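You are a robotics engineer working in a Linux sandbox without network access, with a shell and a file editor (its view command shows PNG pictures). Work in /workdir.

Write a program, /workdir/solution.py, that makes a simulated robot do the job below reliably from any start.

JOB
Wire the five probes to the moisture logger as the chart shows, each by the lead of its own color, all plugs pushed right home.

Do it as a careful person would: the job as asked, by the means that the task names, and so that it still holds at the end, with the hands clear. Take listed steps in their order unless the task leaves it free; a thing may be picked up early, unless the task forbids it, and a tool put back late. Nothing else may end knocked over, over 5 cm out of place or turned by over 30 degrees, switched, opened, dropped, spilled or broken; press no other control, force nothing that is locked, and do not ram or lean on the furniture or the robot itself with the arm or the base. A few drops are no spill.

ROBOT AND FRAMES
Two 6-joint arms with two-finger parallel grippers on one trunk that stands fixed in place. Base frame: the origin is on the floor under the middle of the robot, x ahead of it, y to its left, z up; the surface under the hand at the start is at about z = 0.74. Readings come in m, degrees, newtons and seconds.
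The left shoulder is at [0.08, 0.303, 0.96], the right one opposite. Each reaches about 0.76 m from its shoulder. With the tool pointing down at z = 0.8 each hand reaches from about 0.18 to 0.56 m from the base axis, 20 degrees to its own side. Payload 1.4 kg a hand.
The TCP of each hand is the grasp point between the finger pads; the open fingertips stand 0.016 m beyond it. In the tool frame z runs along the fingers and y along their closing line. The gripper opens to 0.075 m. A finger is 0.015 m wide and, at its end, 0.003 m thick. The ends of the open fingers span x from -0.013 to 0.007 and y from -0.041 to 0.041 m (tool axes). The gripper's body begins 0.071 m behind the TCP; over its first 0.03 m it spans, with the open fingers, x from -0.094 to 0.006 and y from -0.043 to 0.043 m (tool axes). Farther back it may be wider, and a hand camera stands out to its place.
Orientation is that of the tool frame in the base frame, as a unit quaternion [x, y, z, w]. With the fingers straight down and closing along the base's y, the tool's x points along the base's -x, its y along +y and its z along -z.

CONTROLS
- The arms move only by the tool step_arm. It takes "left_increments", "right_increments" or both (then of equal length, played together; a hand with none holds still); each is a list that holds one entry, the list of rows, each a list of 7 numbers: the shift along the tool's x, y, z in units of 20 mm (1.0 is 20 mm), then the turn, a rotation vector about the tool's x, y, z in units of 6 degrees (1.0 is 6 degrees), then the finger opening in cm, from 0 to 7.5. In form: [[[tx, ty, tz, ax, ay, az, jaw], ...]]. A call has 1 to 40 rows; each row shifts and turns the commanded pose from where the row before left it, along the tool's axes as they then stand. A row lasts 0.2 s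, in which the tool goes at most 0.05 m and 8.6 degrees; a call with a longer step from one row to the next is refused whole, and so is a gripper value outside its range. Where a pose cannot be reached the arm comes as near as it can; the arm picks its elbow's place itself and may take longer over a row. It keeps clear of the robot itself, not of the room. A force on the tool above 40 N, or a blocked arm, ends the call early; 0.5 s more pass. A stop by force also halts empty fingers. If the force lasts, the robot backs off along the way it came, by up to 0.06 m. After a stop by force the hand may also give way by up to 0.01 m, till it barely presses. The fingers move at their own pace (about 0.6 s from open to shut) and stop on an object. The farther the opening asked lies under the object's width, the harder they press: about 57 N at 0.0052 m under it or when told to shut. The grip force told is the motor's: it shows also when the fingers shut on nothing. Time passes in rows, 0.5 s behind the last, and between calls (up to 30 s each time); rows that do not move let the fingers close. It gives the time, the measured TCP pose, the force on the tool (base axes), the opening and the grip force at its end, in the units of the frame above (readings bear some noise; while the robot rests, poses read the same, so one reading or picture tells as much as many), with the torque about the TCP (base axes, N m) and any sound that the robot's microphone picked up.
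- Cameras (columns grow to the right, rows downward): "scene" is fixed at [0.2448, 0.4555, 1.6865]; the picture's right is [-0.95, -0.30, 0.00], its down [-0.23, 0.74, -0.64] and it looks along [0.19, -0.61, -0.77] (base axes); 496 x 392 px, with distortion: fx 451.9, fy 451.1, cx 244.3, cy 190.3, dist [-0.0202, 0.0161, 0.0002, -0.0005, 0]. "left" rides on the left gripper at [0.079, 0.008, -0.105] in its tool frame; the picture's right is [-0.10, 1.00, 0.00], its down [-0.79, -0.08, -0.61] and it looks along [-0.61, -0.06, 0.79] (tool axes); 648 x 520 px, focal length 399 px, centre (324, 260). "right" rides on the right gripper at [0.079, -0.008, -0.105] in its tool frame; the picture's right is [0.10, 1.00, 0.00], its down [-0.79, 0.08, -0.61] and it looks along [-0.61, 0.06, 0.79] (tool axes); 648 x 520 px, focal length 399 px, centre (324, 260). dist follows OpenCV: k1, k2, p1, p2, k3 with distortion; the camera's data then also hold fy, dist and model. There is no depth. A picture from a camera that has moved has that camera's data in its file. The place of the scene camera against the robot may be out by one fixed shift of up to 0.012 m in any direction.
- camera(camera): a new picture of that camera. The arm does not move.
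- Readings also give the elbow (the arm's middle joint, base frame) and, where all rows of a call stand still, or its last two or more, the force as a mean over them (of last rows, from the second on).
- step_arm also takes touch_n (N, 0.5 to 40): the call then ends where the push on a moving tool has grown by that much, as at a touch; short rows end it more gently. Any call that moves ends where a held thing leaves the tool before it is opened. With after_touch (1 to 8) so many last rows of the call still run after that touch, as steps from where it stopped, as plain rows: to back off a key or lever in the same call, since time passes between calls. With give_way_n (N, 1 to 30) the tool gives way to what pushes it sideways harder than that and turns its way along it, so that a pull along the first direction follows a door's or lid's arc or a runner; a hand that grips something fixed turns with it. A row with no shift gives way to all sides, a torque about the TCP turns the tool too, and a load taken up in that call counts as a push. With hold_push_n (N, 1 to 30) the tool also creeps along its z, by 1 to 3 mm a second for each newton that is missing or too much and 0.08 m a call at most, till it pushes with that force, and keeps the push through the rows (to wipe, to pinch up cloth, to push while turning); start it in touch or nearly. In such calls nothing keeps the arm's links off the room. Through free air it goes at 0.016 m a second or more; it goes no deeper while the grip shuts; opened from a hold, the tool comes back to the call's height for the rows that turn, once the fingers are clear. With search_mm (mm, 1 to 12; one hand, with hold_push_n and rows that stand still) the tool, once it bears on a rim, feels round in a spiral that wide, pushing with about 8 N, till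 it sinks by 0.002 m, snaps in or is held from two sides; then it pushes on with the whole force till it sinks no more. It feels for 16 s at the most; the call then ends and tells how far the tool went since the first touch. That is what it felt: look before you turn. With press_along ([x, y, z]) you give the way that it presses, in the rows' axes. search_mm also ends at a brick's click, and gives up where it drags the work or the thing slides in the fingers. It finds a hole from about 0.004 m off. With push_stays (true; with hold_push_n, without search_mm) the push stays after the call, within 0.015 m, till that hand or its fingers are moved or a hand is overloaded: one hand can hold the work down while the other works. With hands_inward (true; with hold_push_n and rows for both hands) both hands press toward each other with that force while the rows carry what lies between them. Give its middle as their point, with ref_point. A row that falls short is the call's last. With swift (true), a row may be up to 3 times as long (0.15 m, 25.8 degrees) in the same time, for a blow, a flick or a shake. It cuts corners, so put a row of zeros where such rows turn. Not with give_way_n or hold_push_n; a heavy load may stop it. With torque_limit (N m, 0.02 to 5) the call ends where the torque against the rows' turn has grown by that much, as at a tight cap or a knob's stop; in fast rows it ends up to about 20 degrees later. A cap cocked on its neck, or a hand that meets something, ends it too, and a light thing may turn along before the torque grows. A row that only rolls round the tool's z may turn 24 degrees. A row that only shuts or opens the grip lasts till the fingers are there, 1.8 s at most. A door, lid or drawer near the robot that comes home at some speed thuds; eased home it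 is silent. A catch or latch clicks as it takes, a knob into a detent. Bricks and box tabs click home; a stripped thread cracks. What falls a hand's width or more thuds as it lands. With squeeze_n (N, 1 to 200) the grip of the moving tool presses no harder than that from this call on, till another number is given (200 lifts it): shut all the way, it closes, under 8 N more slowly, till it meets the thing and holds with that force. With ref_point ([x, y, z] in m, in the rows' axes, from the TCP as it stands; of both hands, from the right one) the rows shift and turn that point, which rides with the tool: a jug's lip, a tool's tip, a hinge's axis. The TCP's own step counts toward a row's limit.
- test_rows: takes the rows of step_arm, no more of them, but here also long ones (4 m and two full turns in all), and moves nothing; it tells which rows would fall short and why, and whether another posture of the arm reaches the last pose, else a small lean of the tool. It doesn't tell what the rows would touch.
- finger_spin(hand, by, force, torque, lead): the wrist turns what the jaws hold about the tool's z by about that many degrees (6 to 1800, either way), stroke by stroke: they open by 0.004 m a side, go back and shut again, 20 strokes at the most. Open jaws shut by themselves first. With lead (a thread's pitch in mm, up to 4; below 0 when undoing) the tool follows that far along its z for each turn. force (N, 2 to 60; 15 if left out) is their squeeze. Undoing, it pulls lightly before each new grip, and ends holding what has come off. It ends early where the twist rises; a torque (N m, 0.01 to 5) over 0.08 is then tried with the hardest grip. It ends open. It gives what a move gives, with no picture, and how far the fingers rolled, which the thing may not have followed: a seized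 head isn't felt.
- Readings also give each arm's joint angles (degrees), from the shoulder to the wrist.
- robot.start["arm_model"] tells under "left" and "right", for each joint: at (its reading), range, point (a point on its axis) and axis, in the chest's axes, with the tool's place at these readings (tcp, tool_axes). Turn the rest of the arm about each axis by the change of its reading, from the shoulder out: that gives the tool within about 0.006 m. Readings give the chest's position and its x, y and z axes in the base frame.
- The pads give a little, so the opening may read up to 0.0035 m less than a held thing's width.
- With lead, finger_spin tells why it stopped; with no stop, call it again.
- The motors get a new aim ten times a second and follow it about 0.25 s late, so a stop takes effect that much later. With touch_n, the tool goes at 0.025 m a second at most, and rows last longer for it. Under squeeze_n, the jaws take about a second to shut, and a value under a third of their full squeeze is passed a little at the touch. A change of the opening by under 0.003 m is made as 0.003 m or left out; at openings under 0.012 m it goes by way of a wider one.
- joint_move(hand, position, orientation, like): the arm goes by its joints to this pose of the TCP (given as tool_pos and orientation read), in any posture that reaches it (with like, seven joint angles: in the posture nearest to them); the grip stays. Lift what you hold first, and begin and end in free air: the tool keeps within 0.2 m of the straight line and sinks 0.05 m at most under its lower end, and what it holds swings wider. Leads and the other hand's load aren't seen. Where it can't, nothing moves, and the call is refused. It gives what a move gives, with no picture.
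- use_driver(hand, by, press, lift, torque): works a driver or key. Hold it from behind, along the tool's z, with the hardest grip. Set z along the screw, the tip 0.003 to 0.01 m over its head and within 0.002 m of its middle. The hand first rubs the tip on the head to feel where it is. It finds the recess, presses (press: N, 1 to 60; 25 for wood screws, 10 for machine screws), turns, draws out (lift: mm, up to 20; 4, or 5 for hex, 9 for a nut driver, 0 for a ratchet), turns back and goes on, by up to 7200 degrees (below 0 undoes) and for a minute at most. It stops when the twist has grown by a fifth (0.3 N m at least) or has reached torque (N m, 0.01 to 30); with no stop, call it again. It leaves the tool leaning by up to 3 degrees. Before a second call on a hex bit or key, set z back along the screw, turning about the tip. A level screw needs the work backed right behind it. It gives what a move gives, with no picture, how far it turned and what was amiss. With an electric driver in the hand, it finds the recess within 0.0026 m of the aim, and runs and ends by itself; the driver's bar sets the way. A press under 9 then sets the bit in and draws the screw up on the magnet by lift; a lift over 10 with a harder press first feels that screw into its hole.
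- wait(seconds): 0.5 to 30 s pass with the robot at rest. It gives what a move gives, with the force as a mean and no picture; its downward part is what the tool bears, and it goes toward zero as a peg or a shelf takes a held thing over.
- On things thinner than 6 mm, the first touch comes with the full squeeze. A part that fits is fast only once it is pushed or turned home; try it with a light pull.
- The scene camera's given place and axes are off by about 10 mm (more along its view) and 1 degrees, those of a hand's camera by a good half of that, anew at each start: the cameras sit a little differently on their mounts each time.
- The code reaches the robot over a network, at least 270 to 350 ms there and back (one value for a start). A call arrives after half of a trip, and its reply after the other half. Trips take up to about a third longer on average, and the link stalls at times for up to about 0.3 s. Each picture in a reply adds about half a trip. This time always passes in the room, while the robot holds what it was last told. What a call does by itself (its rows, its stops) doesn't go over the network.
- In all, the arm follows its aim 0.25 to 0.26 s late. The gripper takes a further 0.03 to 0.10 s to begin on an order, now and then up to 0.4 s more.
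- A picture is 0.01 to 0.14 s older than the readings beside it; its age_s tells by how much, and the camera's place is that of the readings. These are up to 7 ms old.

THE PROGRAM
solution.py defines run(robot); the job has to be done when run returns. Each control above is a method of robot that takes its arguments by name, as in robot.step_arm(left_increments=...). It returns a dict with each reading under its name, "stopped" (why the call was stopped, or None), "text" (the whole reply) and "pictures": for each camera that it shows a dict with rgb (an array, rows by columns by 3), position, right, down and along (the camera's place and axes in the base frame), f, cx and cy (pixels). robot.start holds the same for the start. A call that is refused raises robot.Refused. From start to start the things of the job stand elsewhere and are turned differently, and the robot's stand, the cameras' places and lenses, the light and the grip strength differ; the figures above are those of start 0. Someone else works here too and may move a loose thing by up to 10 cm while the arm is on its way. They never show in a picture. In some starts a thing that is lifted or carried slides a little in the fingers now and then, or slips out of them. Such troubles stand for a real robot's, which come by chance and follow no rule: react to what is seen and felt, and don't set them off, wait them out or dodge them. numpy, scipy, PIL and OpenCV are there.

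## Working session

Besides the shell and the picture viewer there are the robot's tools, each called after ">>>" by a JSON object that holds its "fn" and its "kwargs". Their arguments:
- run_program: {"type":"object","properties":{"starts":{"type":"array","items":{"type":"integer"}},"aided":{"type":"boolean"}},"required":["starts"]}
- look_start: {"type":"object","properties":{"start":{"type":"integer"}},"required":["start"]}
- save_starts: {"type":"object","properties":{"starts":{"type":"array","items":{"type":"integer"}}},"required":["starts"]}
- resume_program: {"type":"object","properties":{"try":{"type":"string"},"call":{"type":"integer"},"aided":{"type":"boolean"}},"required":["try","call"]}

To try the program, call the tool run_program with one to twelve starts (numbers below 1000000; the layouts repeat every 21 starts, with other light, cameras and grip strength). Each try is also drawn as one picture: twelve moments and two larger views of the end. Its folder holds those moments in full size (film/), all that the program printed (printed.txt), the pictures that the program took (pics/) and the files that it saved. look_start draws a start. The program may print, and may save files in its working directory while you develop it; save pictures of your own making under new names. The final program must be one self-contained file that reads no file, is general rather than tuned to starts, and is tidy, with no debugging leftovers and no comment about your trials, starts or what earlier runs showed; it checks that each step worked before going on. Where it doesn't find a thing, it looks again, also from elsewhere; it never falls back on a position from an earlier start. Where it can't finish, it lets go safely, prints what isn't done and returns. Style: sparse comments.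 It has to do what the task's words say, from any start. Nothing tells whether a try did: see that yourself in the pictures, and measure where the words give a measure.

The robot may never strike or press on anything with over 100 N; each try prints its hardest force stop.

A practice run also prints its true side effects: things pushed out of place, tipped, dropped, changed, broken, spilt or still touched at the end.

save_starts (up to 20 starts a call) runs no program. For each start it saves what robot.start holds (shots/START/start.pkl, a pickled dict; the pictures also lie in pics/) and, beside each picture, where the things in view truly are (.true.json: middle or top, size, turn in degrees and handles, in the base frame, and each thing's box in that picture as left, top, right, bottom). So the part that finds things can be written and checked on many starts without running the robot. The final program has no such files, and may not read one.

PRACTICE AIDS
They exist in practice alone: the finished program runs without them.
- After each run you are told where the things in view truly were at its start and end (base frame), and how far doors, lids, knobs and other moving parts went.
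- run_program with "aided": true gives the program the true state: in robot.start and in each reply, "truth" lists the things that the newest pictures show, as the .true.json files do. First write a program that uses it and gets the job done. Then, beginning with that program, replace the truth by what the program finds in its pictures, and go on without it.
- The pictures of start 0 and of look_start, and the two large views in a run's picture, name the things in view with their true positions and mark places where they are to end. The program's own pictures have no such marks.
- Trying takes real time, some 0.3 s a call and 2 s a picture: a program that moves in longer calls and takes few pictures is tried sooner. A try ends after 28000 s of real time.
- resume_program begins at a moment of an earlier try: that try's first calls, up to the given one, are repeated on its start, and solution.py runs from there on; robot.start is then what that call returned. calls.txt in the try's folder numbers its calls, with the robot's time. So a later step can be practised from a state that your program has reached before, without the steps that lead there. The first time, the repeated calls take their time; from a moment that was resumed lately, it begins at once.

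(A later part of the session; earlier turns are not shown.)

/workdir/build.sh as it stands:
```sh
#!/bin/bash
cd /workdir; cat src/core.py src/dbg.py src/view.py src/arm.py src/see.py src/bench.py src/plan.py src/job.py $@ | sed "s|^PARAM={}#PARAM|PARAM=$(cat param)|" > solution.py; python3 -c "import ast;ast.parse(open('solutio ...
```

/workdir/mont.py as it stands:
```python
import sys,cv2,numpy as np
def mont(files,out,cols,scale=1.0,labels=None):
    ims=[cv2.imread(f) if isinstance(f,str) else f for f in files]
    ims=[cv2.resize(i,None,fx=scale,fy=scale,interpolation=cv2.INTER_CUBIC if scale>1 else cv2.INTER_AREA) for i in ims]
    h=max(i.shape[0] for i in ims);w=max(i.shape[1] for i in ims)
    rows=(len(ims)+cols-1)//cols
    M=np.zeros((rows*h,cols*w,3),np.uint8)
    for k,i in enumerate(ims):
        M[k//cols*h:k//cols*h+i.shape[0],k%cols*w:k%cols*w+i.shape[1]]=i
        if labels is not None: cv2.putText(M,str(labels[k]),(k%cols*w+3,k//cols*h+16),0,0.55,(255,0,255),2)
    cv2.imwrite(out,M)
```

```bash
cd /workdir; cat runs/059_start125/printed.txt | tail; ls runs/059_start125 runs/059_start125/film; ls -t runs/059_start125/pics/*.png | head -3; tail -30 runs/059_start125/calls.txt | cut -c1-200; grep -c snap runs/059_start125/calls.txt; grep -i "thud\|left the tool\|stopped" runs/059_start125/calls.txt | cut -c1-200 | head
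```

```text
runs/059_start125:
calls.txt
film
film.png
pics
printed.txt
solution.py

runs/059_start125/film:
00_0s.png
01_42s.png
02_103s.png
03_187s.png
04_262s.png
05_371s.png
06_574s.png
07_794s.png
08_991s.png
09_1163s.png
10_1440s.png
11_1652s.png
runs/059_start125/pics/000_left.png
runs/059_start125/pics/000_right.png
runs/059_start125/pics/000_scene.png
652 1579.7 s camera
653 1581.3 s step_arm
654 1582.8 s step_arm
655 1584.2 s step_arm
656 1586.2 s step_arm
657 1587.5 s step_arm
658 1589.3 s step_arm
659 1592.0 s step_arm
660 1592.4 s camera
661 1596.3 s step_arm
662 1596.6 s camera
663 1603.1 s step_arm
664 1603.5 s camera
665 1607.4 s step_arm
666 1607.8 s camera
667 1612.6 s step_arm
668 1613.0 s camera
669 1616.7 s step_arm
670 1617.0 s camera
671 1622.6 s step_arm
672 1622.9 s camera
673 1626.6 s step_arm
674 1626.9 s camera
675 1633.4 s step_arm
676 1634.5 s joint_move
677 1640.2 s step_arm
678 1640.5 s camera
679 1644.2 s step_arm
680 1644.5 s camera
681 1651.5 s step_arm
0
```

View /workdir/runs/059_start125/film.png

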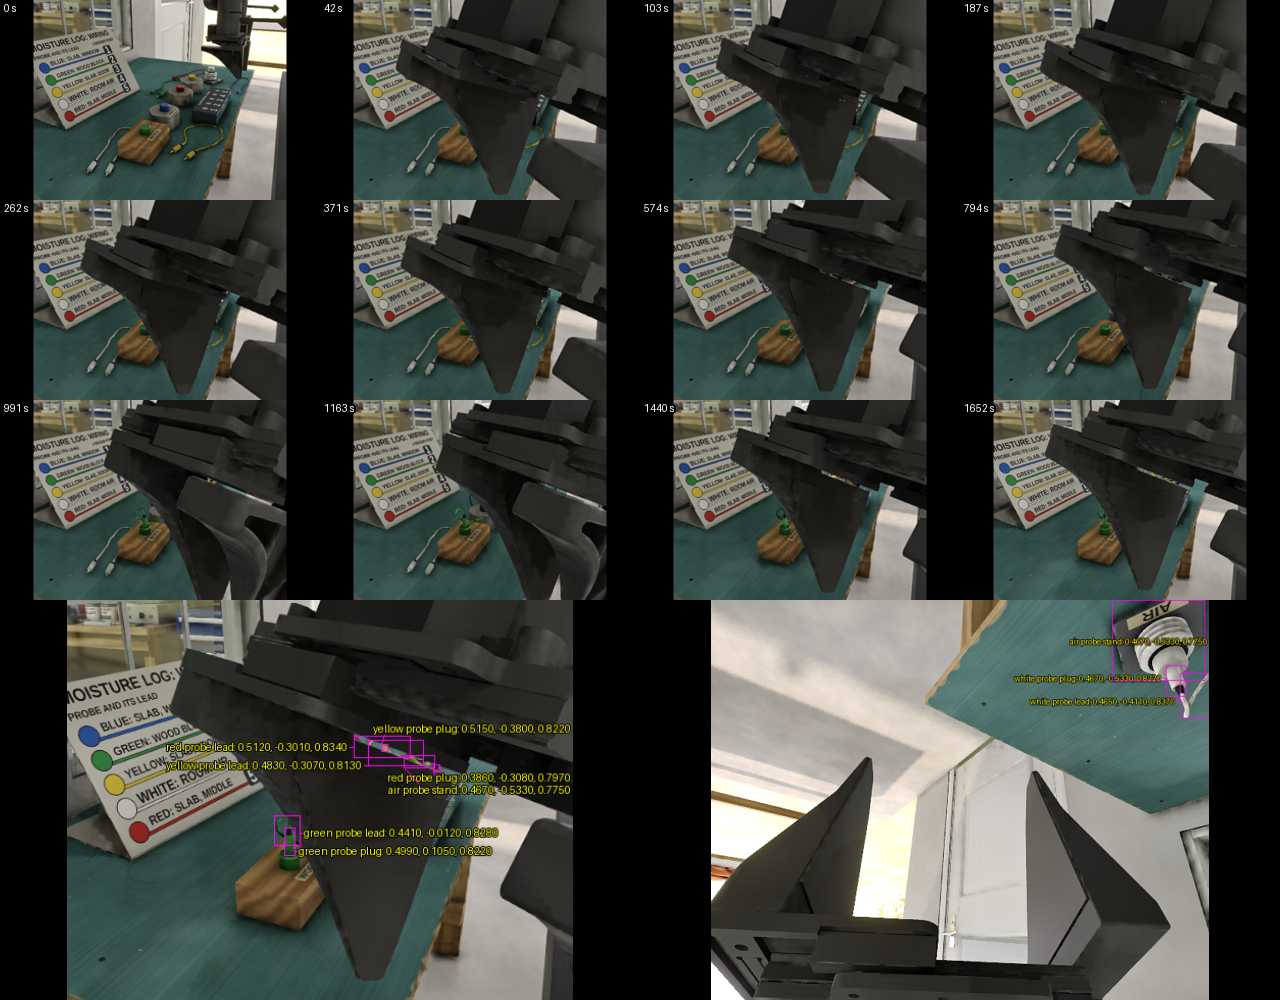

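```bash
cd /workdir && cat > last.py <<'E'
import sys,glob,os,cv2
from mont import mont
run=sys.argv[1]; k=int(sys.argv[2]) if len(sys.argv)>2 else 9
F=sorted(glob.glob(f'runs/{run}/pics/*.png'),key=lambda f:int(os.path.basename(f).split('_')[0]))[-k:]
mont([cv2.imread(f)[:400] for f in F],'v/a.png',3,0.8,[os.path.basename(f) for f in F])
E
python3 last.py 059_start125
```

```text
(no output)
```

View /workdir/v/a.png

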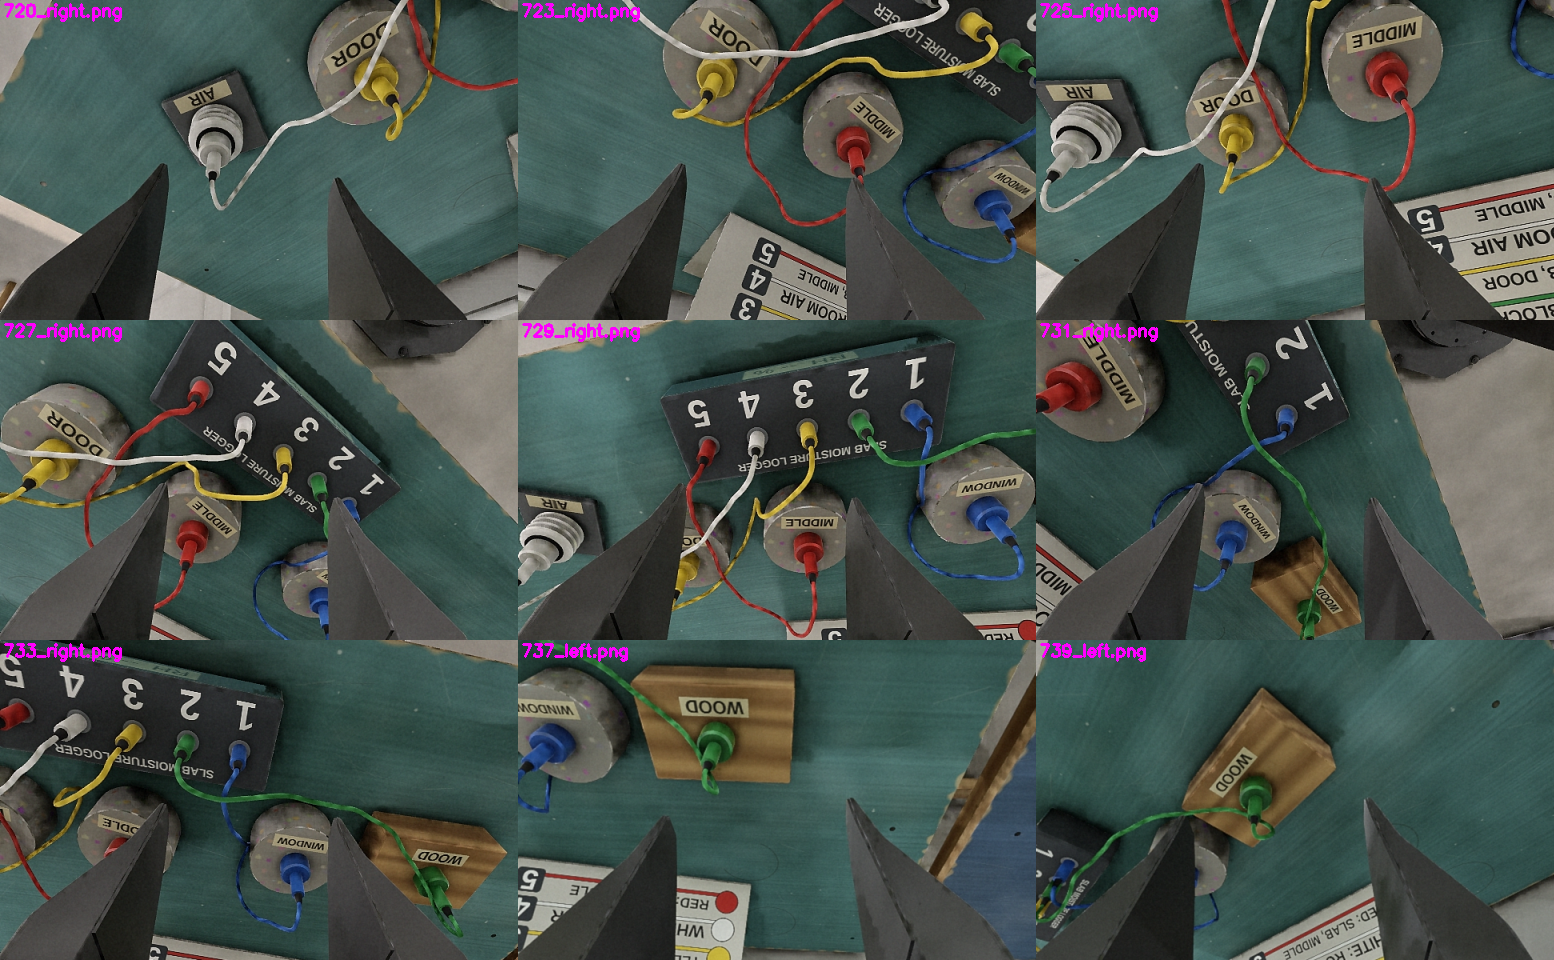

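>>> {"fn": "run_program", "kwargs": {"starts": [126]}}

```text
start 126: the program ran to its end; ended at 1848 s after 844 calls; force stops 0; side effects: none; picture: runs/060_start126/film.png
truly, at the start (base frame, m): blue probe lead middle [0.395, -0.561, 0.743]; blue probe plug middle [0.35, -0.442, 0.746], turned 19.0 degrees; blue probe plug middle [0.397, -0.433, 0.746], turned 34.0 degrees; green probe lead middle [0.666, -0.275, 0.743]; green probe plug middle [0.614, -0.166, 0.746], turned -161.0 degrees; green probe plug middle [0.657, -0.144, 0.746], turned -159.0 degrees; yellow probe lead middle [0.361, -0.073, 0.743]; yellow probe plug middle [0.328, 0.04, 0.746], turned 141.0 degrees; yellow probe plug middle [0.376, 0.043, 0.746], turned 10.0 degrees; white probe plug middle [0.502, 0.153, 0.746], turned -171.0 degrees; white probe plug middle [0.547, 0.167, 0.746], turned -171.0 degrees; red probe lead middle [0.689, -0.582, 0.743]; red probe plug middle [0.669, -0.456, 0.746], turned 37.0 degrees; red probe plug middle [0.718, -0.458, 0.746], turned 168.0 degrees; moisture logger middle [0.379, -0.265, 0.762], turned -89.0 degrees; door slab core middle [0.496, -0.423, 0.775], turned -95.0 degrees
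truly, at the end (base frame, m): blue probe lead middle [0.486, -0.125, 0.813]; blue probe plug middle [0.509, -0.154, 0.823], turned 3.0 degrees; blue probe plug middle [0.382, -0.176, 0.797], turned -25.0 degrees; green probe lead middle [0.494, -0.114, 0.846]; green probe plug middle [0.383, -0.221, 0.797], turned -47.0 degrees; green probe plug middle [0.508, 0.014, 0.822], turned -93.0 degrees; yellow probe lead middle [0.414, -0.367, 0.812]; yellow probe plug middle [0.384, -0.266, 0.798], turned -41.0 degrees; yellow probe plug middle [0.492, -0.424, 0.822], turned 13.0 degrees; white probe lead middle [0.465, -0.445, 0.855]; white probe plug middle [0.384, -0.311, 0.797], turned 149.0 degrees; white probe plug middle [0.486, -0.569, 0.823], turned -65.0 degrees; red probe lead middle [0.494, -0.342, 0.805]; red probe plug middle [0.385, -0.356, 0.797], turned 47.0 degrees; air probe stand middle [0.486, -0.569, 0.775], turned -109.0 degrees; door slab core middle [0.492, -0.424, 0.775], turned -99.0 degrees
```

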